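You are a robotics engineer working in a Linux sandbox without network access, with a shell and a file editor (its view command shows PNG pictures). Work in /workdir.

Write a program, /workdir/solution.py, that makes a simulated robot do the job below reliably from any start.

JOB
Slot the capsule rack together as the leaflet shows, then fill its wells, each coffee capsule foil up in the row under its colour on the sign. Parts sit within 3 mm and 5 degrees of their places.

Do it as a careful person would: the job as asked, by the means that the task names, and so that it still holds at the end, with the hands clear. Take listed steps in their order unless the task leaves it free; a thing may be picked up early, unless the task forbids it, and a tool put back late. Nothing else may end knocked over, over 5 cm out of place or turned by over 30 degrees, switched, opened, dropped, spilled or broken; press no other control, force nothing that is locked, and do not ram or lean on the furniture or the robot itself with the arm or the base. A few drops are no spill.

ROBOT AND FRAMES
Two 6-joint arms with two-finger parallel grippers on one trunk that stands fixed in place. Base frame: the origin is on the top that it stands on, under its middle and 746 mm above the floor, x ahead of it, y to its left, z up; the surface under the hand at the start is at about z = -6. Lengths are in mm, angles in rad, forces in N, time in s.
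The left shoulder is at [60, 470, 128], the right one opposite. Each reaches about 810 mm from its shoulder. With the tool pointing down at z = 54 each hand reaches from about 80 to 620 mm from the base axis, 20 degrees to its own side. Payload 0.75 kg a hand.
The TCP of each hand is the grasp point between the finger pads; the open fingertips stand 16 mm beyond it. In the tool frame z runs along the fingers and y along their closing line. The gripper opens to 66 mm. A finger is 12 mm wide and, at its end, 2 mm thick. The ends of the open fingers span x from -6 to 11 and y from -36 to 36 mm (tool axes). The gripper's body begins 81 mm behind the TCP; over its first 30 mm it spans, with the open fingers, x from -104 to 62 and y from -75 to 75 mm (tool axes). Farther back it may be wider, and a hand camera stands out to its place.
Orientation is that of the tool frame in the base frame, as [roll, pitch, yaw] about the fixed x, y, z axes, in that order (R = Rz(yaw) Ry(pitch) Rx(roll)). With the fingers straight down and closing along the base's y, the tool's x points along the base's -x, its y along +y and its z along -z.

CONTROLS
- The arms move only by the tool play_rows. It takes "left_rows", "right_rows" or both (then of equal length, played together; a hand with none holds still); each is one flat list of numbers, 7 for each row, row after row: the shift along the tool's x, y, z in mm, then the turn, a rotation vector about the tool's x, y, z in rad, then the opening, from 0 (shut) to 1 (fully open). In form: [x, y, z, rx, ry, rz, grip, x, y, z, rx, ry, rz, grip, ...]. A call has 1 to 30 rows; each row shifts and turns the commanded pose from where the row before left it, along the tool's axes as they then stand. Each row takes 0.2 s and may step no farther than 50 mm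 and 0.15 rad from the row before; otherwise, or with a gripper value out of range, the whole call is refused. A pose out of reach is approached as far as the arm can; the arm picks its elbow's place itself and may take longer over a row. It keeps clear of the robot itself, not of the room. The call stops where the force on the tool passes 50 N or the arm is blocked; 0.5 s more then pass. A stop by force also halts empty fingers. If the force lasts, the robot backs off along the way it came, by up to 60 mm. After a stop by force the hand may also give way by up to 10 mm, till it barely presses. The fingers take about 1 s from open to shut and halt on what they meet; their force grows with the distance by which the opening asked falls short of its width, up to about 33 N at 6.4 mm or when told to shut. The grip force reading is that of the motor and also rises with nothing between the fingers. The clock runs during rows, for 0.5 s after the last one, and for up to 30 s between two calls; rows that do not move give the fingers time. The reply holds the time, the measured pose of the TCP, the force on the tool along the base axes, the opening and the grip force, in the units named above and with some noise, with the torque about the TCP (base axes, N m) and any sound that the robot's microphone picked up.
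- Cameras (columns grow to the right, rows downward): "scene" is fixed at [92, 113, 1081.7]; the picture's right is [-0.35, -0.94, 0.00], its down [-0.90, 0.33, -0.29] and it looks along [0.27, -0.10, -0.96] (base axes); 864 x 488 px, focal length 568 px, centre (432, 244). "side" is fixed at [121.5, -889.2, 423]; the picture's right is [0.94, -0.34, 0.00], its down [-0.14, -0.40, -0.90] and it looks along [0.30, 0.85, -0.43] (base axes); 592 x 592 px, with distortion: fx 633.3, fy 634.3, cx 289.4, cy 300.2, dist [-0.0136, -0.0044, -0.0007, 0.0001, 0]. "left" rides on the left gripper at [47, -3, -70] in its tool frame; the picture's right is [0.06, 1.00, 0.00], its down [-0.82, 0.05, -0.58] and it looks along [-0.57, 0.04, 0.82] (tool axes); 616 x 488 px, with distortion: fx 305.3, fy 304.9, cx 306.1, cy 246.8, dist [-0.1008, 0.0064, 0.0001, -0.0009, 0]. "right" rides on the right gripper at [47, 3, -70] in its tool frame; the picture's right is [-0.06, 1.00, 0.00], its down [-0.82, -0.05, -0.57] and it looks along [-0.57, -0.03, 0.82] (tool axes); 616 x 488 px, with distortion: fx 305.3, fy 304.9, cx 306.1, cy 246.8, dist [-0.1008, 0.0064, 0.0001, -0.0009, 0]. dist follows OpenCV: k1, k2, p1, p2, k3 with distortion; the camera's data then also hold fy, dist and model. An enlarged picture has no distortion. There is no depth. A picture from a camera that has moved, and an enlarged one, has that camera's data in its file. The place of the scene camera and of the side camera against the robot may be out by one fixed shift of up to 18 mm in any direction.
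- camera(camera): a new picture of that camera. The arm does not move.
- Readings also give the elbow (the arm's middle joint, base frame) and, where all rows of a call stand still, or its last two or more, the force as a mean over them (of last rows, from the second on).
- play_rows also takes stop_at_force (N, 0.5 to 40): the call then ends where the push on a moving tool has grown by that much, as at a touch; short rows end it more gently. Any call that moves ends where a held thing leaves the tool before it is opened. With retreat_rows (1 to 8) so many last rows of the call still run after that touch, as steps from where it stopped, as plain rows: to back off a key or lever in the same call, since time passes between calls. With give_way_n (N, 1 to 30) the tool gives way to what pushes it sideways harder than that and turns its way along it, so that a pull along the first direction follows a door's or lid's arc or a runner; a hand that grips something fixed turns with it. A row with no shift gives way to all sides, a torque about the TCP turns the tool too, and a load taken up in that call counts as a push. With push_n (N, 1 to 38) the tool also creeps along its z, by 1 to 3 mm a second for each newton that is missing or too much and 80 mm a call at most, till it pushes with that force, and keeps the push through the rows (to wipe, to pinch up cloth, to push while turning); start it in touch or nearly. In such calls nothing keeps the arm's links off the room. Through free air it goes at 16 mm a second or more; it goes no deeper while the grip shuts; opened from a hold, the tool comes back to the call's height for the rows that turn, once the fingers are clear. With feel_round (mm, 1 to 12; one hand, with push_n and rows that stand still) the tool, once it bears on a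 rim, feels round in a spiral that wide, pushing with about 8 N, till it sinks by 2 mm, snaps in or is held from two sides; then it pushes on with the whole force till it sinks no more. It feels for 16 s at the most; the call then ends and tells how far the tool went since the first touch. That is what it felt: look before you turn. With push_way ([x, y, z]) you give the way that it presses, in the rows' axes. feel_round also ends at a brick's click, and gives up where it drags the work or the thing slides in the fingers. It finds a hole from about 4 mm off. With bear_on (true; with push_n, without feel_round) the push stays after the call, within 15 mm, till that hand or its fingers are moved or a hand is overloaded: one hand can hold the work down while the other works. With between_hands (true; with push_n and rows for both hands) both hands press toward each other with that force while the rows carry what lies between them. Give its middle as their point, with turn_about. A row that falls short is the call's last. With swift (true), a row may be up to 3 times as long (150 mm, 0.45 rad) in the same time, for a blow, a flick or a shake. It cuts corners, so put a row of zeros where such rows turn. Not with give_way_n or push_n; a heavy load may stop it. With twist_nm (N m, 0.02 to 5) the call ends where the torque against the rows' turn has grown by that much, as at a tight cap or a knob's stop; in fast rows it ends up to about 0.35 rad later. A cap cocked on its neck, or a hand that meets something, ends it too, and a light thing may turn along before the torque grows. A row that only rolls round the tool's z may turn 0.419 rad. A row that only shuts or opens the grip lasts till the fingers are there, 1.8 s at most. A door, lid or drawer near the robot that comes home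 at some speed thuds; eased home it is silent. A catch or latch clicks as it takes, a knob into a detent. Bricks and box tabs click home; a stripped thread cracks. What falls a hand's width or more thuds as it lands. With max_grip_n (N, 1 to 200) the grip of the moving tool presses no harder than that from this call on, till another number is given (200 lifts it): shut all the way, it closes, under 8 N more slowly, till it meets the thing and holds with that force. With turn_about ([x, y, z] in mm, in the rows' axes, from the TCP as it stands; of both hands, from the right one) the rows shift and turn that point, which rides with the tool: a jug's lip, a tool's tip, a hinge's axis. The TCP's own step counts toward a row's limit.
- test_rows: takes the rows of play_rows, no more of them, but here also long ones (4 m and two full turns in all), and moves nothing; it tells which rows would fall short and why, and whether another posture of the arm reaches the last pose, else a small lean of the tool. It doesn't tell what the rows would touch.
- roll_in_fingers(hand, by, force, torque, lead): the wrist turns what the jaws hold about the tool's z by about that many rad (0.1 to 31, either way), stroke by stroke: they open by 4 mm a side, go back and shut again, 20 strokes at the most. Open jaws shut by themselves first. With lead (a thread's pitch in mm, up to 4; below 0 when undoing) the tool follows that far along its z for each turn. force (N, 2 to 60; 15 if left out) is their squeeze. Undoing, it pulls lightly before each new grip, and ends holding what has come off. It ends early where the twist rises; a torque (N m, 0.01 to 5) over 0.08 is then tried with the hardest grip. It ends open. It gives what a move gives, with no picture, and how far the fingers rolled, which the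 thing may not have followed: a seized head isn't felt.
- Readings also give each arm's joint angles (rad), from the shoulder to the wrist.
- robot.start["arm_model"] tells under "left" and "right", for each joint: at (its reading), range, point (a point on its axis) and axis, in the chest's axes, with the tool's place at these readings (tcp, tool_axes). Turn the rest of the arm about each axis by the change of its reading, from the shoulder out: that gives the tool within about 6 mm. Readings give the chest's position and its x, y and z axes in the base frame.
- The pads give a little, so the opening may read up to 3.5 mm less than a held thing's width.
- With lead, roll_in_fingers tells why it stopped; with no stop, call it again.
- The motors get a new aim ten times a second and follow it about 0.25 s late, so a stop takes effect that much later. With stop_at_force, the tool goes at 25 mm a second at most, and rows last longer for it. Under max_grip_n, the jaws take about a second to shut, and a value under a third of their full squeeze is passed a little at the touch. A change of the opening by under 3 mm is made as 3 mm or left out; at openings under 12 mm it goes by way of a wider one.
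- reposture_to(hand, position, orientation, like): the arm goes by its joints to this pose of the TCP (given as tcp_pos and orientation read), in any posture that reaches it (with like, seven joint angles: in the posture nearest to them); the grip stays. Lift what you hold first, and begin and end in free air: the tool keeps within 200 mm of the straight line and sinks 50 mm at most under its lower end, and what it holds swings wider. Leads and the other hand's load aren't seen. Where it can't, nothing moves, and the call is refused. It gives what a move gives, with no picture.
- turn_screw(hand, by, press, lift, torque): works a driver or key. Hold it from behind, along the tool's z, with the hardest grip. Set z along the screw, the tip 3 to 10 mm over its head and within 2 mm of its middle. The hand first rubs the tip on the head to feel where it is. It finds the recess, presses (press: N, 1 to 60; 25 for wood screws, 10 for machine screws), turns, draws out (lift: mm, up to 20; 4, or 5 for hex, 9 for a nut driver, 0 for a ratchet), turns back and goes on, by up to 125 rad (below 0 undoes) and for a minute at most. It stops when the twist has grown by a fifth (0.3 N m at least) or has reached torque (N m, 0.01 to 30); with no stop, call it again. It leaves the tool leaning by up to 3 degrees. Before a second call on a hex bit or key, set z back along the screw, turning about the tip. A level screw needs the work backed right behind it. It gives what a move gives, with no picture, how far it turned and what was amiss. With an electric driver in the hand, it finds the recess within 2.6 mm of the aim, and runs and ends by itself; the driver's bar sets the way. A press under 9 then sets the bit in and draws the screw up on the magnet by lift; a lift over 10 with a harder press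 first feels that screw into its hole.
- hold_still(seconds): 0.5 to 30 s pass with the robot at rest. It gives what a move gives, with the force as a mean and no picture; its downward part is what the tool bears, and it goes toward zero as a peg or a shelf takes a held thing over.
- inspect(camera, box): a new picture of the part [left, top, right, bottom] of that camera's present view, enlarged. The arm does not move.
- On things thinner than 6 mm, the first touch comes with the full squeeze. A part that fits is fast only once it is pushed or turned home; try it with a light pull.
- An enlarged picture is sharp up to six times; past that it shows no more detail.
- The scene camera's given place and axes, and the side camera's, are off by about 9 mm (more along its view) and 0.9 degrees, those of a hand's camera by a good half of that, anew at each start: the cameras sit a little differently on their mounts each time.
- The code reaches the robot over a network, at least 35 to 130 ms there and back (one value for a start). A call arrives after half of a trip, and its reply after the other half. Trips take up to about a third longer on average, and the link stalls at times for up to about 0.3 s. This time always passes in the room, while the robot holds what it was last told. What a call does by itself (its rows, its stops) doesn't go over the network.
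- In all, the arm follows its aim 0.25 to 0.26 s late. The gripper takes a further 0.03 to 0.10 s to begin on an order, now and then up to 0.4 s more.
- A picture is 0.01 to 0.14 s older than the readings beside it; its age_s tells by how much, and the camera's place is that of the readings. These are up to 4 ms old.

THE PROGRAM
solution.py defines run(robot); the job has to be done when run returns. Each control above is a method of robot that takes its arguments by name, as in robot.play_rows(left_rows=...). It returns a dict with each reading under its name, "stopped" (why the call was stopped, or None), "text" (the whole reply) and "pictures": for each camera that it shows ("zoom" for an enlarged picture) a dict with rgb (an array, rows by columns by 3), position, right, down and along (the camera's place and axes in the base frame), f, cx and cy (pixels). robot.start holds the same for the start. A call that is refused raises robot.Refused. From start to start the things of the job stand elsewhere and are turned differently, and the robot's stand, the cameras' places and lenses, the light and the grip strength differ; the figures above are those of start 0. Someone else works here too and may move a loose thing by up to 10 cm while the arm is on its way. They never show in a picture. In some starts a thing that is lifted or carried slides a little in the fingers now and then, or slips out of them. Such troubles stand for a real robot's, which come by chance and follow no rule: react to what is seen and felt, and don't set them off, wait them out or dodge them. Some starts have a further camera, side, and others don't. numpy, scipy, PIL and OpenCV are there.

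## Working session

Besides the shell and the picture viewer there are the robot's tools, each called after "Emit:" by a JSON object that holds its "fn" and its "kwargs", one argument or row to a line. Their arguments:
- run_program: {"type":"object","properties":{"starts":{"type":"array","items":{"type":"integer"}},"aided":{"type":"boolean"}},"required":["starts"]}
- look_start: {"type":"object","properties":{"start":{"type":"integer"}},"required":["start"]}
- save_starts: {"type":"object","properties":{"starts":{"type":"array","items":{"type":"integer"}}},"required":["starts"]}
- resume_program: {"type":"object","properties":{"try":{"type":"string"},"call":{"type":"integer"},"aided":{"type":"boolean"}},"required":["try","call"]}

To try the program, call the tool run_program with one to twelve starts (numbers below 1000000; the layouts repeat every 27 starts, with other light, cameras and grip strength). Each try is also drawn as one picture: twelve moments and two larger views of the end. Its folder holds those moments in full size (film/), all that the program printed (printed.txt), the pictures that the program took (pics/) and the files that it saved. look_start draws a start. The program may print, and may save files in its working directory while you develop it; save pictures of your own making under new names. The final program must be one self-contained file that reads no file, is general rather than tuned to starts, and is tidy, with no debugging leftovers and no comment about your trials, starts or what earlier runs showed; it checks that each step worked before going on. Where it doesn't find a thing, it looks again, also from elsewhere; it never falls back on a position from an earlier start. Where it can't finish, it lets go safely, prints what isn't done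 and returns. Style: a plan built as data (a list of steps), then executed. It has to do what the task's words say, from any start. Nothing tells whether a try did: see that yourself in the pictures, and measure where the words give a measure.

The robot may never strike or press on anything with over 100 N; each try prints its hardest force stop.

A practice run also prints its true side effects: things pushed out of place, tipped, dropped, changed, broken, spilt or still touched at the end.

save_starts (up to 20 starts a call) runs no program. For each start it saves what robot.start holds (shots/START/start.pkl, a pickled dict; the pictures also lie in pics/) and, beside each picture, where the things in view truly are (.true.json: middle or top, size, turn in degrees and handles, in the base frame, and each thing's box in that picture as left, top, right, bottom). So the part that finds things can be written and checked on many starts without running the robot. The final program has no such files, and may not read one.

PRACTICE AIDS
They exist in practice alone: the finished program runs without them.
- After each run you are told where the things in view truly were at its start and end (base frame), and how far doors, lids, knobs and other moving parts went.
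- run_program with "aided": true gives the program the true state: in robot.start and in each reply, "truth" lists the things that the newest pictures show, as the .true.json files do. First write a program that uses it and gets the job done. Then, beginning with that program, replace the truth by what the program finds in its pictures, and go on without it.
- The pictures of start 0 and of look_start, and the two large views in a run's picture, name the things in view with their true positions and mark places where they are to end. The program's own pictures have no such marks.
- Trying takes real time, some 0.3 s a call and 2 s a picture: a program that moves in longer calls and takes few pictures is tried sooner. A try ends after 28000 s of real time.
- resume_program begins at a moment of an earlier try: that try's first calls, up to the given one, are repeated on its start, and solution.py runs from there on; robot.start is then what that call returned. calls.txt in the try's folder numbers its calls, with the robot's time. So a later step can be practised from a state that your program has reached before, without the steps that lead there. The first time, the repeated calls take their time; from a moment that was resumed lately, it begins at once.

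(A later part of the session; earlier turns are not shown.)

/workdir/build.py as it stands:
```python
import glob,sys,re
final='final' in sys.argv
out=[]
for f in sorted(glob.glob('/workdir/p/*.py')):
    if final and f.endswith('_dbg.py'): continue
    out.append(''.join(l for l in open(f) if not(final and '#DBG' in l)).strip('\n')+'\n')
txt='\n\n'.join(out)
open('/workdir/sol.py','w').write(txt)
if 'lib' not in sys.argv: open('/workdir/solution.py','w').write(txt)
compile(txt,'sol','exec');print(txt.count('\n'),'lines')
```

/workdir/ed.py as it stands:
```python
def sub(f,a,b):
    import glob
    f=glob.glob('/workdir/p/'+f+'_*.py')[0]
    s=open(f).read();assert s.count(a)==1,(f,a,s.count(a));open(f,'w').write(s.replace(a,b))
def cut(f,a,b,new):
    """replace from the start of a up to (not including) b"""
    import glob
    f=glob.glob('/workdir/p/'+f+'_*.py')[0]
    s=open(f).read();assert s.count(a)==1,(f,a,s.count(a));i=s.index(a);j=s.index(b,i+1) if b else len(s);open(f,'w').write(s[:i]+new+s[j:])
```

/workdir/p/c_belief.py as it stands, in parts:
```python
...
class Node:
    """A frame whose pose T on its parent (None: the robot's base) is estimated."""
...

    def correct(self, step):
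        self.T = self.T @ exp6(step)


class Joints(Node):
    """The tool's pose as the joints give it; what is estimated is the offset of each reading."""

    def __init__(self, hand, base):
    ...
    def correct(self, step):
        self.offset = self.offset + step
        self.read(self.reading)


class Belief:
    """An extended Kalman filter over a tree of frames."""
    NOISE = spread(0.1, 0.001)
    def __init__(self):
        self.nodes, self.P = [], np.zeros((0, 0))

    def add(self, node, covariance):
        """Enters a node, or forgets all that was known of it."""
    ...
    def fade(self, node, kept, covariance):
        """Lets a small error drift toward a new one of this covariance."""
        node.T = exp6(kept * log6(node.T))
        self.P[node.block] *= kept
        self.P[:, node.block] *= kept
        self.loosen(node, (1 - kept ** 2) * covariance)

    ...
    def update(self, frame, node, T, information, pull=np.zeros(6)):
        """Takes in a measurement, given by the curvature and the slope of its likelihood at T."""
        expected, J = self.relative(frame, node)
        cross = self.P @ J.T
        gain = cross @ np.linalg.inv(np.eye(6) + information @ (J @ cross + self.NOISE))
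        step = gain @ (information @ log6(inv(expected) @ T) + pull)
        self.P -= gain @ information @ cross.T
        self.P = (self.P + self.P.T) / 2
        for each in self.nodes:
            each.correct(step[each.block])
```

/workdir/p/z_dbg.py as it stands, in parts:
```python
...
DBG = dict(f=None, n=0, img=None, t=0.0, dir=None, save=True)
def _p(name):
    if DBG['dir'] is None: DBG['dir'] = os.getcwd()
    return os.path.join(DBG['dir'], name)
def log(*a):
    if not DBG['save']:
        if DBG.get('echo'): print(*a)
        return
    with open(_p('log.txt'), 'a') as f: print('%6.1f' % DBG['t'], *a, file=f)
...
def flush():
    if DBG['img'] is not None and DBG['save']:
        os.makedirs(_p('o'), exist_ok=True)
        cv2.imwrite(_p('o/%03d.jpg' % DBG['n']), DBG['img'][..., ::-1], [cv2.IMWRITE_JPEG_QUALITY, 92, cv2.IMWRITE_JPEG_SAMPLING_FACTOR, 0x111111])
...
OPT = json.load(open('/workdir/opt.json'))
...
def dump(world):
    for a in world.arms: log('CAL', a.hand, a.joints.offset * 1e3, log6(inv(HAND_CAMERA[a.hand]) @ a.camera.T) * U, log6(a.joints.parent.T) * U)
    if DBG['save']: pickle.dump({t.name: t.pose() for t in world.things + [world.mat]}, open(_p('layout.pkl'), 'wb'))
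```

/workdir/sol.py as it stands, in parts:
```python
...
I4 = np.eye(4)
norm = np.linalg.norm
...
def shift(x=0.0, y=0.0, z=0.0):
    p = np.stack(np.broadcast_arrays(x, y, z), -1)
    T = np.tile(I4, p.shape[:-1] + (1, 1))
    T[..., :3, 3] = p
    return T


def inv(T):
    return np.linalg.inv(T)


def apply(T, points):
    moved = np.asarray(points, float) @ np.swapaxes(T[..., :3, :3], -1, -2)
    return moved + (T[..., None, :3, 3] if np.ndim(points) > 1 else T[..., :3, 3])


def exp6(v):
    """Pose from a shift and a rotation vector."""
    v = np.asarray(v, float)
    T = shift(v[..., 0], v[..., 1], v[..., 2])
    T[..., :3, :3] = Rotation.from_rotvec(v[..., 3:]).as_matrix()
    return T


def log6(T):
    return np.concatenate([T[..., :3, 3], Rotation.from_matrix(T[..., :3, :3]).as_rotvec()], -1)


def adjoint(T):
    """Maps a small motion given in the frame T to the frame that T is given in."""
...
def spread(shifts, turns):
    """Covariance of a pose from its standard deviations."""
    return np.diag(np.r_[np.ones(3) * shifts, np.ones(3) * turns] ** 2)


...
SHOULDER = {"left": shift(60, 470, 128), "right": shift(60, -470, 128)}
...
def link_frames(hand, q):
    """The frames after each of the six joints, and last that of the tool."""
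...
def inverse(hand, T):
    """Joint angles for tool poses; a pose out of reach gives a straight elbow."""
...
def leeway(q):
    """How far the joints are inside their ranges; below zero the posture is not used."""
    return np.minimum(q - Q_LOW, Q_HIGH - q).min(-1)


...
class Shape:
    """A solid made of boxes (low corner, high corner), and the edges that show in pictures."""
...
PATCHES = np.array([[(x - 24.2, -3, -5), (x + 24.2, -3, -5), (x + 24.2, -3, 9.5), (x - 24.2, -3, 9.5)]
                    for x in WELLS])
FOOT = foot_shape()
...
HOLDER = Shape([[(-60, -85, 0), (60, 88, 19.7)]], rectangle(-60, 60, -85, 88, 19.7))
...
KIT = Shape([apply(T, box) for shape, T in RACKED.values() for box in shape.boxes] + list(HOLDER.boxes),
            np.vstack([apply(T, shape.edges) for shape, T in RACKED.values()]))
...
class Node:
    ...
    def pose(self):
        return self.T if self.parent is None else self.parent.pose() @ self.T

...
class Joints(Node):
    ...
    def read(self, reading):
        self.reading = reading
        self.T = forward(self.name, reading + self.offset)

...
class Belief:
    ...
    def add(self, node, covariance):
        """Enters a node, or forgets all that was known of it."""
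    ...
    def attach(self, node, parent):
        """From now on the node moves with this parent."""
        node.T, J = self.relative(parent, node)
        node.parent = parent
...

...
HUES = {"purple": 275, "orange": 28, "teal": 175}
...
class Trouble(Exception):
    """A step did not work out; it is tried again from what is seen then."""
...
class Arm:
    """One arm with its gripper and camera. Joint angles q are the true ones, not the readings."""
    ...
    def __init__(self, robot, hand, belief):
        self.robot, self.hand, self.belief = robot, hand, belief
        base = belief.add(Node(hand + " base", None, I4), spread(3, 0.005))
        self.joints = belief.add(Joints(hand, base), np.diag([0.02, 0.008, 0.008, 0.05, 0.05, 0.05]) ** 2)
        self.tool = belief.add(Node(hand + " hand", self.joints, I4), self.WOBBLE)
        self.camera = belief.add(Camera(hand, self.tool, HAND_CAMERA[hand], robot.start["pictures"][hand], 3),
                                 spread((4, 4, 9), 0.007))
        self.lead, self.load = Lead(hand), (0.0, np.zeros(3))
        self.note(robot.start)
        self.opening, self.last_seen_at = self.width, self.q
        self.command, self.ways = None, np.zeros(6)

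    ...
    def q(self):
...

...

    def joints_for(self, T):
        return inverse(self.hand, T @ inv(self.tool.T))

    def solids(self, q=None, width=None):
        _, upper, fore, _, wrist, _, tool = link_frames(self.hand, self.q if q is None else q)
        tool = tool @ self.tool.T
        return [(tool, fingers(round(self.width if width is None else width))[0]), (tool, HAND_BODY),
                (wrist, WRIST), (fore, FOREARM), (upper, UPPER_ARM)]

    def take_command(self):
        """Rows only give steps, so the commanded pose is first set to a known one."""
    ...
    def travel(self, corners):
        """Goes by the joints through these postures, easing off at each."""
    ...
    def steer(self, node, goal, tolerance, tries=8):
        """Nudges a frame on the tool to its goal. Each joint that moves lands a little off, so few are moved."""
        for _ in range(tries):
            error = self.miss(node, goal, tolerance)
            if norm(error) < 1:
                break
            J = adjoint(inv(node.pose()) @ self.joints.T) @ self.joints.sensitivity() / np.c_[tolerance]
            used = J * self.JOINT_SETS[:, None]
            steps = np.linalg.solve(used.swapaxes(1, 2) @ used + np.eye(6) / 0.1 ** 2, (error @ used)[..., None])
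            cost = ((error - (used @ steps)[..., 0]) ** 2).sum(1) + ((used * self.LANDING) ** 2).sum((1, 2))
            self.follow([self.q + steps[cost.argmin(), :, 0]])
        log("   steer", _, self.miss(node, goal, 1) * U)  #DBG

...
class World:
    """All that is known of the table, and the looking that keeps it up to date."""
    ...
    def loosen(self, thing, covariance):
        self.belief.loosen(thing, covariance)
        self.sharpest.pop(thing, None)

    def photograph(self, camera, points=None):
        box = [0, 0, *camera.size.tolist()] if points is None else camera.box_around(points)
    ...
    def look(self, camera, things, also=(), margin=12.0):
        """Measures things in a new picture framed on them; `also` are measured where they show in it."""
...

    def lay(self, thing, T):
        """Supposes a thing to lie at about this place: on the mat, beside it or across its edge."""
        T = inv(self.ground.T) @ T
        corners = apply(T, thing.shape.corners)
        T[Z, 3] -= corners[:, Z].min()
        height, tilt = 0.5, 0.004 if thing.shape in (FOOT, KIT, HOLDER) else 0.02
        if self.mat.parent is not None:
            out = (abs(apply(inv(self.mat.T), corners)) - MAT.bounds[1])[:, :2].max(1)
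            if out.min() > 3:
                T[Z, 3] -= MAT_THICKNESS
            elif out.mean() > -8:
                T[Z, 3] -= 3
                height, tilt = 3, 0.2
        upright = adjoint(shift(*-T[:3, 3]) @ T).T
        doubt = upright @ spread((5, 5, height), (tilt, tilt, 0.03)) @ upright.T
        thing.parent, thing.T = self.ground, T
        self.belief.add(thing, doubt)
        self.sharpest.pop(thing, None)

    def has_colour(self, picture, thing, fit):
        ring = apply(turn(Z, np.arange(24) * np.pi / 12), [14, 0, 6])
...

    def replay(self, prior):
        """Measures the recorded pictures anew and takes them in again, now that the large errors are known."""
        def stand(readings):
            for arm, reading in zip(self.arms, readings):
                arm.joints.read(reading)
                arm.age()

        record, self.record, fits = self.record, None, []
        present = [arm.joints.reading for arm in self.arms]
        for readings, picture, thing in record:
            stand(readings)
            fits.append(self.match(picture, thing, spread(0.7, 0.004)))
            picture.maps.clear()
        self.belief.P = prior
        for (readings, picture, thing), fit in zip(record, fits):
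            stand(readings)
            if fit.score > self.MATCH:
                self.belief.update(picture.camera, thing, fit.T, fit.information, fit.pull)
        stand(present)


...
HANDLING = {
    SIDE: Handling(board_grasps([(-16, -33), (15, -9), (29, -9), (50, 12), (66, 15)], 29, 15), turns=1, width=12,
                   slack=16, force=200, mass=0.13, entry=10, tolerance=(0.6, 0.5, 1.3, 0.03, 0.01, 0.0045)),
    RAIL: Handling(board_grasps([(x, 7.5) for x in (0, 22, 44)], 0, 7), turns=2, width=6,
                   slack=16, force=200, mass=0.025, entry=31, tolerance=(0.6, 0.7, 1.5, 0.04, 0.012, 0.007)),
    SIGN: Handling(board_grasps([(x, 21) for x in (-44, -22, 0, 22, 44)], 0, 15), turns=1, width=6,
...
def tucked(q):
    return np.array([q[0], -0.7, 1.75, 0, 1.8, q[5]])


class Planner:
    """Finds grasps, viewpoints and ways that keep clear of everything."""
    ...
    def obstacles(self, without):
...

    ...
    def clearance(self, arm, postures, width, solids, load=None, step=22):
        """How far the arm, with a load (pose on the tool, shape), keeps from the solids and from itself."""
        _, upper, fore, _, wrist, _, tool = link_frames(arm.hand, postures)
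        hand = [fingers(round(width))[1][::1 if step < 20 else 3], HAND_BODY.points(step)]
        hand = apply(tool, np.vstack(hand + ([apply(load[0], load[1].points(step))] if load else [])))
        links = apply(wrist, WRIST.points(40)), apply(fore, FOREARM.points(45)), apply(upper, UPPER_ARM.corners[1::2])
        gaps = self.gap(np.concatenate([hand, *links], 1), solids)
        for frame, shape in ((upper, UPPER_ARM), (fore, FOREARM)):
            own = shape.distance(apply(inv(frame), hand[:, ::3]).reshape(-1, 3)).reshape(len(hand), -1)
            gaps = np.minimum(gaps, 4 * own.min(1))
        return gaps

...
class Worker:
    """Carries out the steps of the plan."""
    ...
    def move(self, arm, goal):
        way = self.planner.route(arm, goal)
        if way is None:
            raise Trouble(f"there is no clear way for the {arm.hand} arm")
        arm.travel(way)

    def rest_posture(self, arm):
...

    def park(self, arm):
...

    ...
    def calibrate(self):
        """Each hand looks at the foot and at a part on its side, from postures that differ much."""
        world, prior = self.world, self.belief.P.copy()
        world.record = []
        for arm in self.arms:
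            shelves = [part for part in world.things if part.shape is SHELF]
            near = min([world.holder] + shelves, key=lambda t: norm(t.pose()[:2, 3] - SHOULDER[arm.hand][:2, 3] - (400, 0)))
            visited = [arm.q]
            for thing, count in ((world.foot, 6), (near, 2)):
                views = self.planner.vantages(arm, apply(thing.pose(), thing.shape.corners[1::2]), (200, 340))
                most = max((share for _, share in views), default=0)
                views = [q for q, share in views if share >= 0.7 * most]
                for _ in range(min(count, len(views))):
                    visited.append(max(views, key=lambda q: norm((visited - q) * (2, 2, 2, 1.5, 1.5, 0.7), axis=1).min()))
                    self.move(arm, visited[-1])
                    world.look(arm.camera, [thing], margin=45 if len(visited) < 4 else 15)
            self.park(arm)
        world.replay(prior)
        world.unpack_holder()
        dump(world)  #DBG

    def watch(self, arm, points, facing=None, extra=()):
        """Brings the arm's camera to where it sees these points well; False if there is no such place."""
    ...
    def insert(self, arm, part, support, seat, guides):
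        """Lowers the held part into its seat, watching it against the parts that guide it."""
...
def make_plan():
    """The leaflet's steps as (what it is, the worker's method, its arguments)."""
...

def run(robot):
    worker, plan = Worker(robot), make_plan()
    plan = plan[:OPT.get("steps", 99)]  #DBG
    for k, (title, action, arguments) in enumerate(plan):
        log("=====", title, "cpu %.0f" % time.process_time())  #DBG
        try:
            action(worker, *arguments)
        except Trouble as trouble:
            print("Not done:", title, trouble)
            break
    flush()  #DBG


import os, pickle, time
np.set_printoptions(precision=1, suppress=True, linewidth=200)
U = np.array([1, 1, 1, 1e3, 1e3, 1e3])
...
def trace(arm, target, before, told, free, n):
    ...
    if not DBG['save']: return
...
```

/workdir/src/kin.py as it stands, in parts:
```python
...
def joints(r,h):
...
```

```bash
cd /workdir && cat runs/008_start3/log.txt | cut -c1-110; wc -l p/*
```

```text
   0.0 ===== clear the view cpu 0
  11.7 ===== find the parts cpu 0
  11.7      #2 scene foot 0.80/522 [ 1.1 43.  -0.4  3.8 -4.4 -6.9] 7
  11.7      #3 scene holder 0.87/634 [ 5.6 11.8 -1.5 -7.1 -3.9 22.7] 5
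  11.7      #6 scene shelf 1 0.94/301 [ -0.5  -1.5  -1.3 -39.5  39.6 -23.5] 1
  11.7      #7 scene shelf 2 0.69/354 [  3.    0.5  -0.8  63.8   7.6 -25.7] 12
  11.7      #8 scene shelf 3 0.86/367 [ -2.3  -0.3  -0.    7.7  -1.1 -21.1] 1
  11.7      #9 scene shelf 4 0.75/539 [ -1.1  -2.2   0.4 -65.  -42.9  18.7] 1
  11.7      #10 scene purple capsule 1 0.84/74 [ 0.5  0.6  0.7 40.2 27.8 -2.8] 0
  11.7      #11 scene purple capsule 2 0.82/73 [-0.3 -0.4 -0.5 -6.8 -5.8  5.2] 0
  11.7      #12 scene purple capsule 3 0.84/73 [ 2.9  0.3 -0.9 34.8 33.1  1.3] 6
  11.7      #13 scene purple capsule 4 0.88/75 [ 1.6 -1.6 -0.1 -3.7 -7.3 -2.2] 0
  11.7      #14 scene orange capsule 1 0.82/74 [ 1.5  0.1 -0.5 43.6 19.9  1.6] 6
  11.7      #15 scene orange capsule 2 0.84/73 [ 2.2  1.   2.6 39.8 23.  -6.4] 1
  11.7      #16 scene orange capsule 3 0.89/73 [  1.6  -1.5   0.4 -18.  -17.7  -1.9] 2
  11.7      #17 scene orange capsule 4 0.50/73 [  8.   -4.6   0.2 -12.4 -15.2   5.1] 4
  11.7      #18 scene teal capsule 1 0.83/74 [-1.6  0.5 -0.4 35.3 31.8 -1.1] 6
  11.7      #19 scene teal capsule 2 0.87/74 [  1.3  -0.1  -0.  -12.5 -10.   -0.9] 1
  11.7      #20 scene teal capsule 3 0.81/75 [ 0.6 -0.6 -0.5 44.  22.7 -2.5] 6
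  11.7      #21 scene teal capsule 4 0.86/74 [-1.7 -1.2 -0.  -7.1 -3.  -3.9] 0
  11.7 ===== calibrate the arms cpu 8
  31.2      #22 left foot 0.71/362 [ 13.8  25.2   1.3   0.6  -3.3 -66.5] 23
  41.8      #23 left foot 0.82/329 [ -3.9  -5.8   4.5 -24.   26.6 -37.9] 14
  44.2      #24 left foot 0.61/539 [-2.4 -1.9 -3.5 -3.7 -6.3 -5.1] 7
  50.2      #25 left foot 0.81/409 [-2.3 -0.6 -0.  -6.7  6.2 -2.4] 5
  52.7      #26 left foot 0.92/434 [-0.9 -0.1 -1.  -9.4  3.1 -5.2] 4
  55.0      #27 left foot 0.86/492 [-0.5  0.3  0.4 -0.5 -1.7 -0.3] 1
  60.6      #28 left holder 0.84/669 [ 0.   4.7  0.2 10.6 -0.  -0.5] 10
  66.8      #29 left holder 0.86/539 [-0.2  1.9  1.4  2.1  4.6  0.1] 3
  81.2      #30 right foot 0.92/355 [ -9.6  41.2  -4.7 -39.6  44.4 -28.3] 38!
  95.7      #31 right foot 0.93/431 [-23.  -11.4  27.7 -23.6  39.   51.5] 51!
 106.9      #32 right foot 0.63/347 [-7.5  1.7  7.  -3.   0.1  2.1] 11
  132 p/a_geometry.py
  168 p/b_shapes.py
  100 p/c_belief.py
  233 p/d_vision.py
  190 p/e_arm.py
  210 p/f_world.py
  278 p/g_planner.py
  263 p/h_skills.py
   30 p/i_plan.py
   36 p/z_dbg.py
 1640 total
```

```bash
cd /workdir && cat >> p/z_dbg.py <<'E'
def snapshot(worker, tag, extra=None):
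    if not DBG['save']: return
    names = {id(v): k for k, v in globals().items() if isinstance(v, Shape) or (isinstance(v, type) and v.__module__ == Shape.__module__)}
    names[id(worker.world.robot)] = '@robot'
    class P(pickle.Pickler):
        def persistent_id(s, o): return '@none' if isinstance(o, Picture) else names.get(id(o))
    os.makedirs(_p('s'), exist_ok=True)
    with open(_p('s/%s.pkl' % tag), 'wb') as f: P(f).dump((worker, extra))
def restore(path, robot=None):
    class L(pickle.Unpickler):
        def persistent_load(s, k): return robot if k == '@robot' else None if k == '@none' else globals()[k]
    return L(open(path, 'rb')).load()
class Counted:
    def __init__(s, robot): s.robot = robot; s.start = robot.start; s.Refused = robot.Refused; s.calls = 0
    def __getattr__(s, k):
        f = getattr(s.robot, k)
        def g(**a):
            s.calls += 1
            return f(**a)
        return g
E
python - <<'E'
from ed import *
cut('i','def run(robot):',None,'''def run(robot):
    robot = Counted(robot)  #DBG
    worker, plan = Worker(robot), make_plan()
    if "from" in OPT: worker = restore(OPT["from"][0] + "/s/%d.pkl" % OPT["from"][1], robot)[0]  #DBG
    for k, (title, action, arguments) in enumerate(plan):
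        if not OPT.get("from", [0, 0])[1] <= k < OPT.get("steps", 99): continue  #DBG
        log("=====", k, title, "cpu %.0f" % time.process_time(), "calls", robot.calls); snapshot(worker, k)  #DBG
        try:
            action(worker, *arguments)
        except Trouble as trouble:
            print("Not done:", title, trouble)
            log("TROUBLE", trouble); snapshot(worker, "trouble%d" % k)  #DBG
            break
    flush()  #DBG
''')
sub('h','''        if way is None:
            raise Trouble(f"there''','''        if way is None:
            snapshot(self, "noway", (arm, goal))  #DBG
            raise Trouble(f"there''')
sub('f','height, tilt = 0.5, 0.004 if thing.shape in (FOOT, KIT, HOLDER) else 0.02','height, tilt = 0.4, 0.3 / thing.shape.bounds[1, X]')
sub('h','''        world.record = []
''','''        world.record = []
        dump(world)  #DBG
''')
E
python build.py
```

```text
1683 lines
```

Emit:
{"fn": "run_program", "kwargs": {
  "starts": [3]
}}

```text
start 3: the program ran to its end; ended at 138 s after 66 calls; force stops 0; side effects: none; picture: runs/009_start3/film.png
truly, at the start (base frame, mm): slate foot middle [332.0, 24.0, 7.0], turned -90.0 degrees; stepped side middle [503.0, 333.0, 88.0], turned -90.0 degrees; stepped side middle [457.0, 333.0, 88.0], turned -90.0 degrees; cross rail middle [371.0, 334.0, 23.0], turned -90.0 degrees; flavour sign middle [413.0, 333.0, 39.0], turned -90.0 degrees; capsule shelf middle [297.0, 334.0, 8.0], turned -89.0 degrees; coffee capsule middle [363.0, -171.0, 12.0], turned -90.0 degrees; coffee capsule middle [363.0, -319.0, 12.0], turned 4.0 degrees; coffee capsule middle [363.0, -245.0, 12.0], turned -43.0 degrees; capsule shelf middle [92.0, 235.0, 4.0], turned -55.0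 degrees; coffee capsule middle [431.0, -246.0, 12.0], turned 145.0 degrees; coffee capsule middle [499.0, -172.0, 12.0], turned -74.0 degrees; coffee capsule middle [431.0, -172.0, 12.0], turned 98.0 degrees; capsule shelf middle [291.0, -281.0, 8.0], turned -91.0 degrees; coffee capsule middle [431.0, -394.0, 12.0], turned -121.0 degrees; coffee capsule middle [312.0, -451.0, 8.0], turned 109.0 degrees
truly, at the end (base frame, mm): slate foot middle [332.0, 24.0, 7.0], turned -90.0 degrees; stepped side middle [503.0, 333.0, 88.0], turned -90.0 degrees; stepped side middle [457.0, 333.0, 88.0], turned -90.0 degrees; cross rail middle [371.0, 334.0, 23.0], turned -90.0 degrees; flavour sign middle [413.0, 333.0, 39.0], turned -90.0 degrees; capsule shelf middle [297.0, 334.0, 8.0], turned -89.0 degrees; coffee capsule middle [363.0, -171.0, 12.0], turned -90.0 degrees; coffee capsule middle [363.0, -319.0, 12.0], turned 4.0 degrees; coffee capsule middle [363.0, -245.0, 12.0], turned -43.0 degrees; capsule shelf middle [92.0, 235.0, 4.0], turned -55.0 degrees; coffee capsule middle [431.0, -246.0, 12.0], turned 145.0 degrees; coffee capsule middle [499.0, -172.0, 12.0], turned -74.0 degrees; coffee capsule middle [431.0, -172.0, 12.0], turned 98.0 degrees; capsule shelf middle [291.0, -281.0, 8.0], turned -91.0 degrees; coffee capsule middle [431.0, -394.0, 12.0], turned -121.0 degrees; coffee capsule middle [312.0, -451.0, 8.0], turned 109.0 degrees
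```

```bash
cd /workdir && tail -19 runs/009_start3/log.txt | cut -c1-150; cat > mock.py <<'E'
import sys;sys.path.insert(0,'/workdir/src')
from dbg import *
import sol,glob
DBG['save']=False
class Fake:
    def __init__(s): s.start=pickle.load(open('shots/0/start.pkl','rb'))
def make(path):
    wk=Worker(Fake());w=wk.world;L=pickle.load(open(path,'rb'));w.ground.T=shift(z=L['mat'][2,3])
    for t in [w.mat,w.foot,w.holder]+w.parts[4:]:
        t.parent=w.ground;t.T=inv(w.ground.T)@L[t.name];w.belief.add(t,spread(.1,.001))
    for a in w.arms:a.joints.read(wk.rest_posture(a))
    return wk
ROWS=[0]
def play(s,P,W,free=True,**k):
    assert leeway(np.array(P)).min()>-.06,leeway(np.array(P)).min()
    s.joints.read(P[-1]+(0 if free else np.array([0,-.004,0,0,0,0])));ROWS[0]+=len(P)+3
    if s.opening:s.width=s.opening
def close_on(s,arm,part,grasp):
    arm.opening=0;arm.width=HANDLING[part.shape].width;s.belief.attach(part,arm.tool)
def grip(s,o,force=0): s.opening=s.width=o
Arm.play=play;Arm.grip=grip;Worker.close_on=close_on
World.look=lambda s,c,things,also=(),margin=0:{t:True for t in [*things,*also]}
World.replay=lambda s,p:None
def rs(s):
    sign=s.seated['sign']
    if not any(s.watch(a,apply(sign.pose(),np.vstack(PATCHES)),-sign.pose()[:3,1]) for a in s.arms):print('NOSIGN')
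    s.columns=list(HUES)
Worker.read_sign=rs
OUT=[]
def lg(*a):
    if a[0] in('PICK','HANDOVER'):OUT.append(a[0][0].lower()+a[1][0].upper()+'%d'%np.degrees(np.arccos(min(1,exp6(a[3]/U)[2,2]))+.01))
    if a[0] in('PUT','NOVIEW'):OUT.append(a[0])
sol.log=lg
if __name__=='__main__':
  for path in sys.argv[1:]:
    wk=make(path);t=time.time();OUT.clear();ROWS[0]=0
    for k,(title,act,args) in list(enumerate(make_plan()))[2:]:
        OUT.append('|')
        try: act(wk,*args)
        except Trouble as e: OUT.append(f'TROUBLE {title}: {e}');break
    print(path,'%.0fs cpu %.0fs sim'%(time.time()-t,ROWS[0]*.2),' '.join(OUT))
E
python mock.py runs/009_start3/layout.pkl
```

```text
  11.7 CAL right [0. 0. 0. 0. 0. 0.] [-0.  0.  0.  0.  0. -0.] [0. 0. 0. 0. 0. 0.]
  30.8      #22 left foot 0.72/391 [ 13.6  24.7   1.5   1.1  -5.5 -66.5] 23
  41.4      #23 left foot 0.83/330 [ -3.9  -6.1   5.  -23.9  25.3 -39.5] 14
  43.9      #24 left foot 0.59/542 [-2.1 -2.3 -3.8 -4.1 -6.2 -4.8] 7
  49.7      #25 left foot 0.81/409 [-2.5 -0.6 -0.3 -7.7  6.5 -1.5] 5
  52.2      #26 left foot 0.92/435 [-0.8  0.2 -0.8 -8.6  2.5 -4.3] 4
  54.5      #27 left foot 0.86/493 [ 0.2 -0.4  0.1 -1.2 -0.7 -1.8] 0
  60.1      #28 left holder 0.83/673 [-0.9  4.2 -0.   9.3  1.1  0.4] 10
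  66.2      #29 left holder 0.86/535 [0.1 1.9 1.5 1.3 5.5 1.5] 5
  80.9      #30 right foot 0.92/354 [ -9.9  41.   -4.4 -40.3  43.4 -27.7] 38!
  86.0      #31 right foot 0.75/291 [-19.5 -28.6  12.  -56.1  -1.8  78.2] 36!
 100.3      #32 right foot 0.88/537 [ -3.7   5.1  12.3 -13.7   0.9  10.3] 41!
 109.0      #33 right foot 0.76/528 [ 6.   0.8 -2.2 -1.2  0.3 -0.1] 4
 115.1      #34 right foot 0.96/428 [-0.3  1.3  0.  -4.6 -4.8  3.2] 4
 119.4      #35 right foot 0.79/394 [-0.4  0.2  0.6  3.2 -1.1 -1.1] 1
 130.1      #36 right shelf 3 0.73/352 [ 0.  -1.5  0.3 -1.5 -1.2  1.4] 1
 134.2      #37 right shelf 3 0.75/381 [-1.  -2.1  0.5 -2.6  1.   0.7] 3
 137.5 CAL left [-20.8   7.6  -1.6 -24.   42.2 -30.1] [ 1.8  0.6 -1.2  6.8  0.9 -0.7] [-14.8  -1.4   0.5  -1.5  -5.8  17.8]
 137.5 CAL right [ 28.3   0.3   3.5  -9.8 -12.4 -53. ] [ 5.6 -2.  -8.  -0.8  2.2 -1.1] [-24.7  -1.3  -0.2  -3.5  -2.3 -30.9]
runs/009_start3/layout.pkl 0s cpu 44s sim | TROUBLE calibrate the arms: there is no clear way for the left arm
```

```bash
cd /workdir && python - <<'E'
from ed import *
sub('c','''    def correct(self, step):
        self.T = self.T @ exp6(step)
''','''    def correct(self, step):
        self.T = self.T @ exp6(step)

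    def way_back(self):
        """A function that gives the step back to the present estimate."""
        return lambda T=self.T: log6(inv(self.T) @ T)
''')
sub('c','''        self.read(self.reading)
''','''        self.read(self.reading)

    def way_back(self):
        return lambda offset=self.offset: offset - self.offset
''')
sub('c','''        self.nodes, self.P = [], np.zeros((0, 0))
''','''        self.nodes, self.P = [], np.zeros((0, 0))
        self.pending = None
''')
sub('c','''        node.T = exp6(kept * log6(node.T))
''','''        node.T = exp6(kept * log6(node.T))
        if self.pending is not None:
            self.pending[node.block] *= kept
''')
cut('c','        step = gain @ (information',None,'''        self.P -= gain @ information @ cross.T
        self.P = (self.P + self.P.T) / 2
        if self.pending is None:
            self.correct(gain @ (information @ log6(inv(expected) @ T) + pull))
        else:
            self.pending += gain @ (information @ (log6(inv(expected) @ T) - J @ self.pending) + pull)

    def correct(self, step):
        self.pending = None
        for node in self.nodes:
            node.correct(step[node.block])

    def bookmark(self):
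        """A function that goes back to the present belief. The corrections then pend, so that
        the filter stays linearised about the better estimate that it has come to meanwhile."""
        P, ways = self.P.copy(), [node.way_back() for node in self.nodes]

        def rewind():
            self.P, self.pending = P, np.concatenate([way() for way in ways])
        return rewind
''')
sub('f','def replay(self, prior):','def replay(self, rewind):')
sub('f','        self.belief.P = prior\n','        rewind()\n')
sub('f','        stand(present)\n','        self.belief.correct(self.belief.pending)\n        stand(present)\n')
sub('h','world, prior = self.world, self.belief.P.copy()','world, rewind = self.world, self.belief.bookmark()')
sub('h','world.replay(prior)','world.replay(rewind)')
cut('f','        doubt = upright @','        self.sharpest.pop(thing, None)\n\n    def has','''        thing.parent, thing.T = self.ground, T
        self.belief.add(thing, upright @ spread((200, 200, height), (tilt, tilt, 0.3)) @ upright.T)
        self.belief.update(self.scene, thing, inv(self.scene.T) @ thing.pose(),
                           upright @ spread((1 / 5, 1 / 5, 0), (0, 0, 1 / 0.03)) @ upright.T)
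''')
sub('e','''        base = belief.add(Node(hand + " base", None, I4), spread(3, 0.005))
        self.joints = belief.add(Joints(hand, base),''','''        at_shoulder = adjoint(SHOULDER[hand])
        self.base = belief.add(Node(hand + " base", None, I4), at_shoulder @ spread(2.5, (0.005, 0.005, 0)) @ at_shoulder.T)
        self.joints = belief.add(Joints(hand, self.base),''')
cut('e','    def joints_for','        return [(tool, fingers','''    def joints_for(self, T):
        return inverse(self.hand, inv(self.base.T) @ T @ inv(self.tool.T))

    def frames(self, q):
        *links, tool = (self.base.T @ T for T in link_frames(self.hand, q))
        return *links, tool @ self.tool.T

    def solids(self, q=None, width=None):
        _, upper, fore, _, wrist, _, tool = self.frames(self.q if q is None else q)
''')
sub('e','inv(node.pose()) @ self.joints.T','inv(node.pose()) @ self.joints.pose()')
sub('g','link_frames(arm.hand, postures)','arm.frames(postures)')
E
python build.py lib; cat > t17.py <<'E'
from mock import *
wk=make('runs/009_start3/layout.pkl');pl=wk.planner
old=Planner.route
def route(s,arm,goal):
    r=old(s,arm,goal)
    if r is None:
        so=pl.obstacles([arm]);W=[arm.q,tucked(arm.q),tucked(goal),goal];np.set_printoptions(precision=2);print(np.array(W))
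        for a,b in zip(W,W[1:]):
            Q=np.linspace(a,b,14);print(pl.clearance(arm,Q,66,so).round(),pl.clearance(arm,Q,66,[]).round())
    return r
Planner.route=route
wk.calibrate()
E
python t17.py 2>&1 | head -12
```

```text
1714 lines
[[ 0.07 -0.34  1.48 -0.38  1.69  2.78]
 [ 0.07 -0.7   1.75  0.    1.8   2.78]
 [ 0.54 -0.7   1.75  0.    1.8  -1.51]
 [ 0.54  0.15  1.98 -1.11  1.77 -1.51]]
[42. 37. 33. 30. 27. 25. 25. 26. 28. 30. 32. 34. 35. 37.] [42. 37. 33. 30. 27. 25. 25. 26. 28. 30. 32. 34. 35. 37.]
[37. 45. 45. 45. 45. 45. 45. 45. 45. 45. 45. 45. 45. 45.] [37. 45. 45. 45. 45. 45. 45. 45. 45. 45. 45. 45. 45. 45.]
[45. 45. 45. 45. 45. 32. 19. 19. 31. 42. 41. 45. 45. 43.] [45. 45. 45. 45. 45. 32. 19. 19. 31. 42. 41. 45. 45. 43.]
Traceback (most recent call last):
  File "/workdir/t17.py", line 12, in <module>
    wk.calibrate()
    ~~~~~~~~~~~~^^
  File "/workdir/sol.py", line 1411, in calibrate
```

```bash
cd /workdir && python - <<'E'
from ed import *
sub('g','4 * own.min(1)','8 * own.min(1)')
sub('g','1.75, 0, 1.8, q[5]','1.8, 0, 1.6, q[5]')
cut('h','                for _ in range(min(count, len(views))):','            self.park(arm)\n        world.replay','''                chosen = []
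                while views and len(chosen) < count:
                    views.sort(key=lambda q: norm((np.array([arm.q, *chosen]) - q) * (2, 2, 2, 1.5, 1.5, 0.6), axis=1).min())
                    chosen.append(views.pop())
                while chosen:
                    chosen.sort(key=lambda q: -abs(q - arm.q).max())
                    way = self.planner.route(arm, chosen.pop())
                    if way is not None:
                        arm.travel(way)
                        good += bool(world.look(arm.camera, [thing], margin=45 if good < 2 else 15)[thing])
''')
sub('h','visited = [arm.q]','good = 0')
E
python build.py; python mock.py runs/009_start3/layout.pkl;echo '{}' > opt.json
```

```text
1720 lines
runs/009_start3/layout.pkl 74s cpu 668s sim | | pL20 | pL30 | pL0 | pL20 | pL10 | pL0 | pR0 | pR0 | | pR30 | pR20 | pR0 | pR20 | pR10 | pR0 | pR20 | pR0 | pR0 | pR10 | TROUBLE put in capsule 2 of the bottom shelf: no way was found to bring the orange capsule 4 to its place
```

Emit:
{"fn": "run_program", "kwargs": {
  "starts": [3]
}}

```text
start 3: the program ran to its end; ended at 377 s after 276 calls; force stops 0; side effects: none; picture: runs/010_start3/film.png
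truly, at the start (base frame, mm): slate foot middle [332.0, 24.0, 7.0], turned -90.0 degrees; stepped side middle [503.0, 333.0, 88.0], turned -90.0 degrees; stepped side middle [457.0, 333.0, 88.0], turned -90.0 degrees; cross rail middle [371.0, 334.0, 23.0], turned -90.0 degrees; flavour sign middle [413.0, 333.0, 39.0], turned -90.0 degrees; capsule shelf middle [297.0, 334.0, 8.0], turned -89.0 degrees; coffee capsule middle [363.0, -171.0, 12.0], turned -90.0 degrees; coffee capsule middle [363.0, -319.0, 12.0], turned 4.0 degrees; coffee capsule middle [363.0, -245.0, 12.0], turned -43.0 degrees; capsule shelf middle [92.0, 235.0, 4.0], turned -55.0 degrees; coffee capsule middle [431.0, -246.0, 12.0], turned 145.0 degrees; coffee capsule middle [499.0, -172.0, 12.0], turned -74.0 degrees; coffee capsule middle [431.0, -172.0, 12.0], turned 98.0 degrees; capsule shelf middle [291.0, -281.0, 8.0], turned -91.0 degrees; coffee capsule middle [431.0, -394.0, 12.0], turned -121.0 degrees; coffee capsule middle [312.0, -451.0, 8.0], turned 109.0 degrees
truly, at the end (base frame, mm): slate foot middle [332.0, 23.0, 7.0], turned -90.0 degrees; stepped side middle [331.0, -72.0, 84.0], turned 0.0 degrees; stepped side middle [331.0, 118.0, 84.0], turned 0.0 degrees; cross rail middle [332.0, 23.0, 70.0], turned -90.0 degrees; flavour sign middle [435.0, 23.0, 163.0], turned -90.0 degrees; capsule shelf middle [399.0, 23.0, 118.0], turned 90.0 degrees; coffee capsule middle [363.0, -171.0, 12.0], turned -90.0 degrees; coffee capsule middle [363.0, -319.0, 12.0], turned 4.0 degrees; coffee capsule middle [363.0, -245.0, 12.0], turned -43.0 degrees; capsule shelf middle [43.0, 225.0, 0.0], turned -52.0 degrees; coffee capsule middle [431.0, -246.0, 12.0], turned 145.0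 degrees; coffee capsule middle [499.0, -172.0, 12.0], turned -74.0 degrees; coffee capsule middle [431.0, -172.0, 12.0], turned 98.0 degrees; capsule shelf middle [291.0, -281.0, 8.0], turned -91.0 degrees; coffee capsule middle [431.0, -394.0, 12.0], turned -121.0 degrees; coffee capsule middle [312.0, -451.0, 8.0], turned 108.0 degrees
Not done: fit the second shelf the fingers missed the shelf 1
```

```bash
cd /workdir
grep -v "     #" runs/010_start3/log.txt | tail -n +6 | cut -c1-125; tail -12 runs/010_start3/log.txt | grep "#"
```

```text
 121.3 CAL left [ 12.7  10.7  -1.5 -23.6  40.8 -27.5] [ 2.3 -0.3 -1.4  4.   0.4 -0.8] [ 2.5  0.3  0.8 -3.5 -8.  -0. ]
 121.3 CAL right [  9.5   1.1   3.7 -10.5 -12.6 -53.5] [ 5.7 -1.5 -7.8  0.1  1.6 -1.2] [-0.5 -1.3 -0.9 -2.6 -4.1  0. ]
 121.3 ===== 3 fit the left side cpu 11 calls 61
 121.3 PICK left side 1 [  26.     0.    -8.  -545.5    0.  3093.9]
 128.7    steer 1 [-0.3 -0.3 -0.3 -4.3 -0.7 -0.9]
 130.8    steer 1 [ 0.2  0.7  0.7 -0.2  4.3  3.8]
 130.8    grip 0 -> 11.7 32.9 None
 134.3    in hand [   25.      0.1    -9.5   529.2   -14.6 -3088.6]
 134.3 INSERT left side 1
 145.6    in hand [   25.1     0.1    -9.4   529.2   -11.5 -3091.5]
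 151.5    off [-1.  -1.4 30.3 -4.   1.3  6.5] +- [0.2 0.2 0.2 2.2 1.8 1.6]
 153.0    off [ 0.6 -1.  16.7 -2.8 -2.   3.7] +- [0.2 0.2 0.2 1.8 1.6 1.5]
 156.3    steer 4 [-0.1 -0.1 -0.5 -0.8 -0.4 -2.4]
 156.3    off [ 0.3 -0.7 13.7  2.   2.1  2.3] +- [0.2 0.2 0.2 1.7 1.5 1.4]
 157.7    dip [-0.4  0.   8.1  9.3  7.3  1.6]
 159.1    down [ 1.2 -0.5 -0.2  2.8 -5.4 -3. ]
 159.1    in hand [   25.3     0.1    -9.    541.1   -22.8 -3094.5]
 159.1    off [ 0.8 -0.5  0.4  5.6  0.1  0.6] +- [0.2 0.2 0.2 2.4 1.6 1.7]
 159.1    grip 25 -> 24.6 0.0 None
 163.6    off [ 0.7 -0.4  0.4  1.2  0.1  0.8] +- [0.2 0.2 0.2 2.5 1.7 1.7]
 163.6 ===== 4 fit the right side cpu 13 calls 100
 163.6 PICK left side 2 [  11.8    0.    -8.5 -813.1    0.  3034.5]
 181.8    steer 0 [ 0.3 -0.1  1.3 -2.8  4.4 -0.7]
 185.5    steer 3 [-0.2 -0.1  0.6  6.5  4.2 -1.3]
 185.5    grip 0 -> 11.7 32.9 None
 189.0    in hand [  12.2    0.1   -7.2 -806.6    4.4 3033.7]
 189.0 INSERT left side 2
 200.9    in hand [  12.2    0.2   -7.1 -808.7   18.  3032.9]
 206.1    off [ 0.   0.1 32.7 -0.5  1.1  2.4] +- [0.2 0.2 0.2 2.  1.7 1.8]
 207.6    off [-0.4 -0.9 11.7  1.  -1.2 -3.3] +- [0.2 0.2 0.2 1.7 1.5 1.6]
 210.3    steer 3 [ 0.  -0.2 -0.3 -3.7  2.5 -0.4]
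 210.3    off [-0.2 -0.2 13.6  3.9 -2.   1.2] +- [0.2 0.2 0.2 1.6 1.4 1.4]
 211.8    dip [-0.5  1.1  4.8 16.7 -2.1  2. ]
 212.9    down [ 0.2  0.4 -0.   2.4 -1.3  3.1]
 212.9    in hand [  12.2    0.1   -7.1 -812.5    5.2 3034.3]
 212.9    off [-0.7 -0.3  0.1 -5.   2.8 -1.9] +- [0.2 0.2 0.2 2.5 1.5 1.8]
 212.9    grip 25 -> 24.6 0.0 None
 217.0    off [-0.6 -0.1  0.5 -0.5  1.4 -0.6] +- [0.2 0.2 0.2 2.8 1.6 1.8]
 217.0 ===== 5 fit the rail cpu 14 calls 141
 217.0 PICK left rail [ 2.5  0.  17.5  0.  -0.   0. ]
 229.9    steer 0 [-0.8  0.3 -0.4 -6.3 -1.4 -0.9]
 231.3    steer 0 [ 0.2  0.4 -0.1 -9.8 -2.3  1.7]
 231.3    grip 0 -> 4.8 32.6 None
 234.8    in hand [ 3.2  0.1 15.7 -2.2  5.7 -0.5]
 234.8 INSERT left rail
 238.8    in hand [ 3.2 -0.1 15.6 -5.6  0.7 -0.8]
 246.7    off [ 2.  -3.3 66.6 -7.1 -0.7  0.8] +- [0.2 0.2 0.2 5.4 2.  1.7]
 248.8    off [ 0.3  1.3 33.2 -0.1  4.3 -6.4] +- [0.2 0.2 0.2 3.8 1.7 1.6]
 253.7    steer 6 [-0.3 -0.3 -0.2  4.8 -4.1  1.8]
 253.7    off [ 0.6  0.3 34.3 -6.2  5.2 -1.7] +- [0.2 0.2 0.2 3.2 1.5 1.4]
 255.2    dip [ -0.2   0.   26.5 -13.6  18.3  -2. ]
 258.0    down [ 0.6 -0.   1.3  2.3  0.2  1.7]
 258.0    in hand [ 1.3 -0.1 16.9  2.   8.2 -0.9]
 258.0    off [ 0.2 -0.1  1.1  5.2 -0.7 -0.7] +- [0.2 0.2 0.2 4.9 2.  1.6]
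 258.0    grip 19 -> 18.9 0.0 None
 261.7    off [ 0.3 -0.1  1.   3.3  0.4 -0.8] +- [0.2 0.2 0.2 6.2 2.1 1.7]
 261.7 ===== 6 fit the sign cpu 17 calls 181
 261.7 PICK left sign [  -3.2    0.    21.5 -813.1    0.  3034.5]
 279.2    steer 0 [ 0.6 -0.8  1.1 -2.4 -1.8  6.9]
 280.7    steer 0 [-0.3 -0.5  1.   2.1  0.1 -0.1]
 280.7    grip 0 -> 4.8 33.2 None
 283.8    in hand [  -2.8    0.    21.4 -824.9    5.4 3030.2]
 283.8 INSERT left sign
 288.2    in hand [  -2.8   -0.    21.1 -834.8    4.3 3027.7]
 292.8    off [  1.2   1.6  54.6   2.9 -10.7   6.7] +- [0.2 0.2 0.2 2.6 2.  1.5]
 294.3    off [ 0.4 -2.3 36.8 -4.4 -2.2  0.7] +- [0.2 0.2 0.2 2.  1.7 1.4]
 304.1    steer 11 [ 0.1  1.1  2.8 -6.8  1.1  0.2]
 304.1    off [-0.4 -1.5 31.7  4.4 -0.2 -0.8] +- [0.2 0.2 0.2 1.8 1.5 1.3]
 305.6    dip [-0.  -1.2 21.5 -8.3 11.2 -0.2]
 308.0    down [ 0.6 -0.4 -0.   2.2 -4.8 -0.2]
 308.0    in hand [  -2.2   -0.    22.2 -813.1    0.5 3032.9]
 308.0    off [ 0.4 -0.7 -0.1 -2.8 -4.3 -0.7] +- [0.2 0.2 0.2 2.4 1.9 1.4]
 308.0    grip 19 -> 18.9 0.1 None
 312.2    off [ 0.5 -0.6 -0.2  1.4 -0.3  0.3] +- [0.2 0.2 0.2 2.3 1.8 1.4]
 312.2 ===== 7 fit the top shelf cpu 19 calls 228
 312.2 PICK left shelf 2 [  -30.     -5.4    16.8   137.    137.  -1566.4]
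 323.4    steer 0 [-0.7  0.3  1.1  2.9 -2.9  0.5]
 324.6    steer 0 [ 0.4  0.6  0.7 -8.1 -0.7  4. ]
 324.6    grip 0 -> 21.6 32.8 None
 327.5    in hand [  -29.9    -5.7    16.7   146.3   152.6 -1560.5]
 327.5 INSERT left shelf 2
 335.6    in hand [  -29.8    -5.6    16.8   140.1   147.4 -1561.3]
 341.8    off [ -1.6  -1.4 111.8  -1.5   9.5   3.3] +- [0.2 0.2 0.2 3.3 1.5 1.3]
 346.0    off [ 0.9  0.5 15.1  4.4  1.6 -0.9] +- [0.2 0.2 0.2 2.4 1.5 1.4]
 347.2    steer 1 [-0.1 -0.2  0.4 -4.2 -4.4  0.9]
 347.2    off [ 0.1  0.1 14.6  3.   6.2 -0.1] +- [0.1 0.2 0.1 2.1 1.3 1.2]
 348.7    dip [-0.3 -0.3  4.3 -6.9 21.9 -0.1]
 349.8    down [ 0.9 -0.4  1.8  6.6 -8.8 -3.5]
 349.8    in hand [  -29.9    -5.5    16.7   140.1   146.7 -1562.6]
 349.8    off [ 0.8 -0.4  2.   4.9 -7.7 -0.5] +- [0.1 0.2 0.2 2.8 1.5 1.4]
 349.8    grip 37 -> 36.6 0.1 None
 353.0    off [ 0.6 -0.4  0.9  0.3  0.6 -1.1] +- [0.1 0.2 0.2 3.3 1.5 1.3]
 353.0 ===== 8 fit the second shelf cpu 21 calls 263
 353.0 PICK left shelf 1 [  -30.     -2.5    16.5    -0.     -0.  -1570.8]
 371.1    steer 2 [  0.4  -0.3   0.3   4.5 -21.4  -1.4]
 373.8    steer 2 [-0.5 -0.3 -0.2 -3.7 -8.9 -1.2]
 373.8    grip 0 -> 0.0 26.6 None
 373.8    grip 40 -> 39.9 0.0 None
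 373.8 TROUBLE the fingers missed the shelf 1
 353.0      #136 right side 2 0.74/158 [-0.   0.  -0.1  1.1  1.6 -0.4] 1
 353.0      #136 right shelf 2 0.70/227 [ 0.1  0.1 -0.   1.3  1.3 -0.7] 0
 367.7      #137 left shelf 1 0.56/260 [   1.4   -6.2   -1.1 -237.3   -9.8   44.3] 281!
 369.2      #138 left shelf 1 0.56/271 [   9.4   -3.6   -1.8 -239.2  -16.3   -7.1] 422!
```

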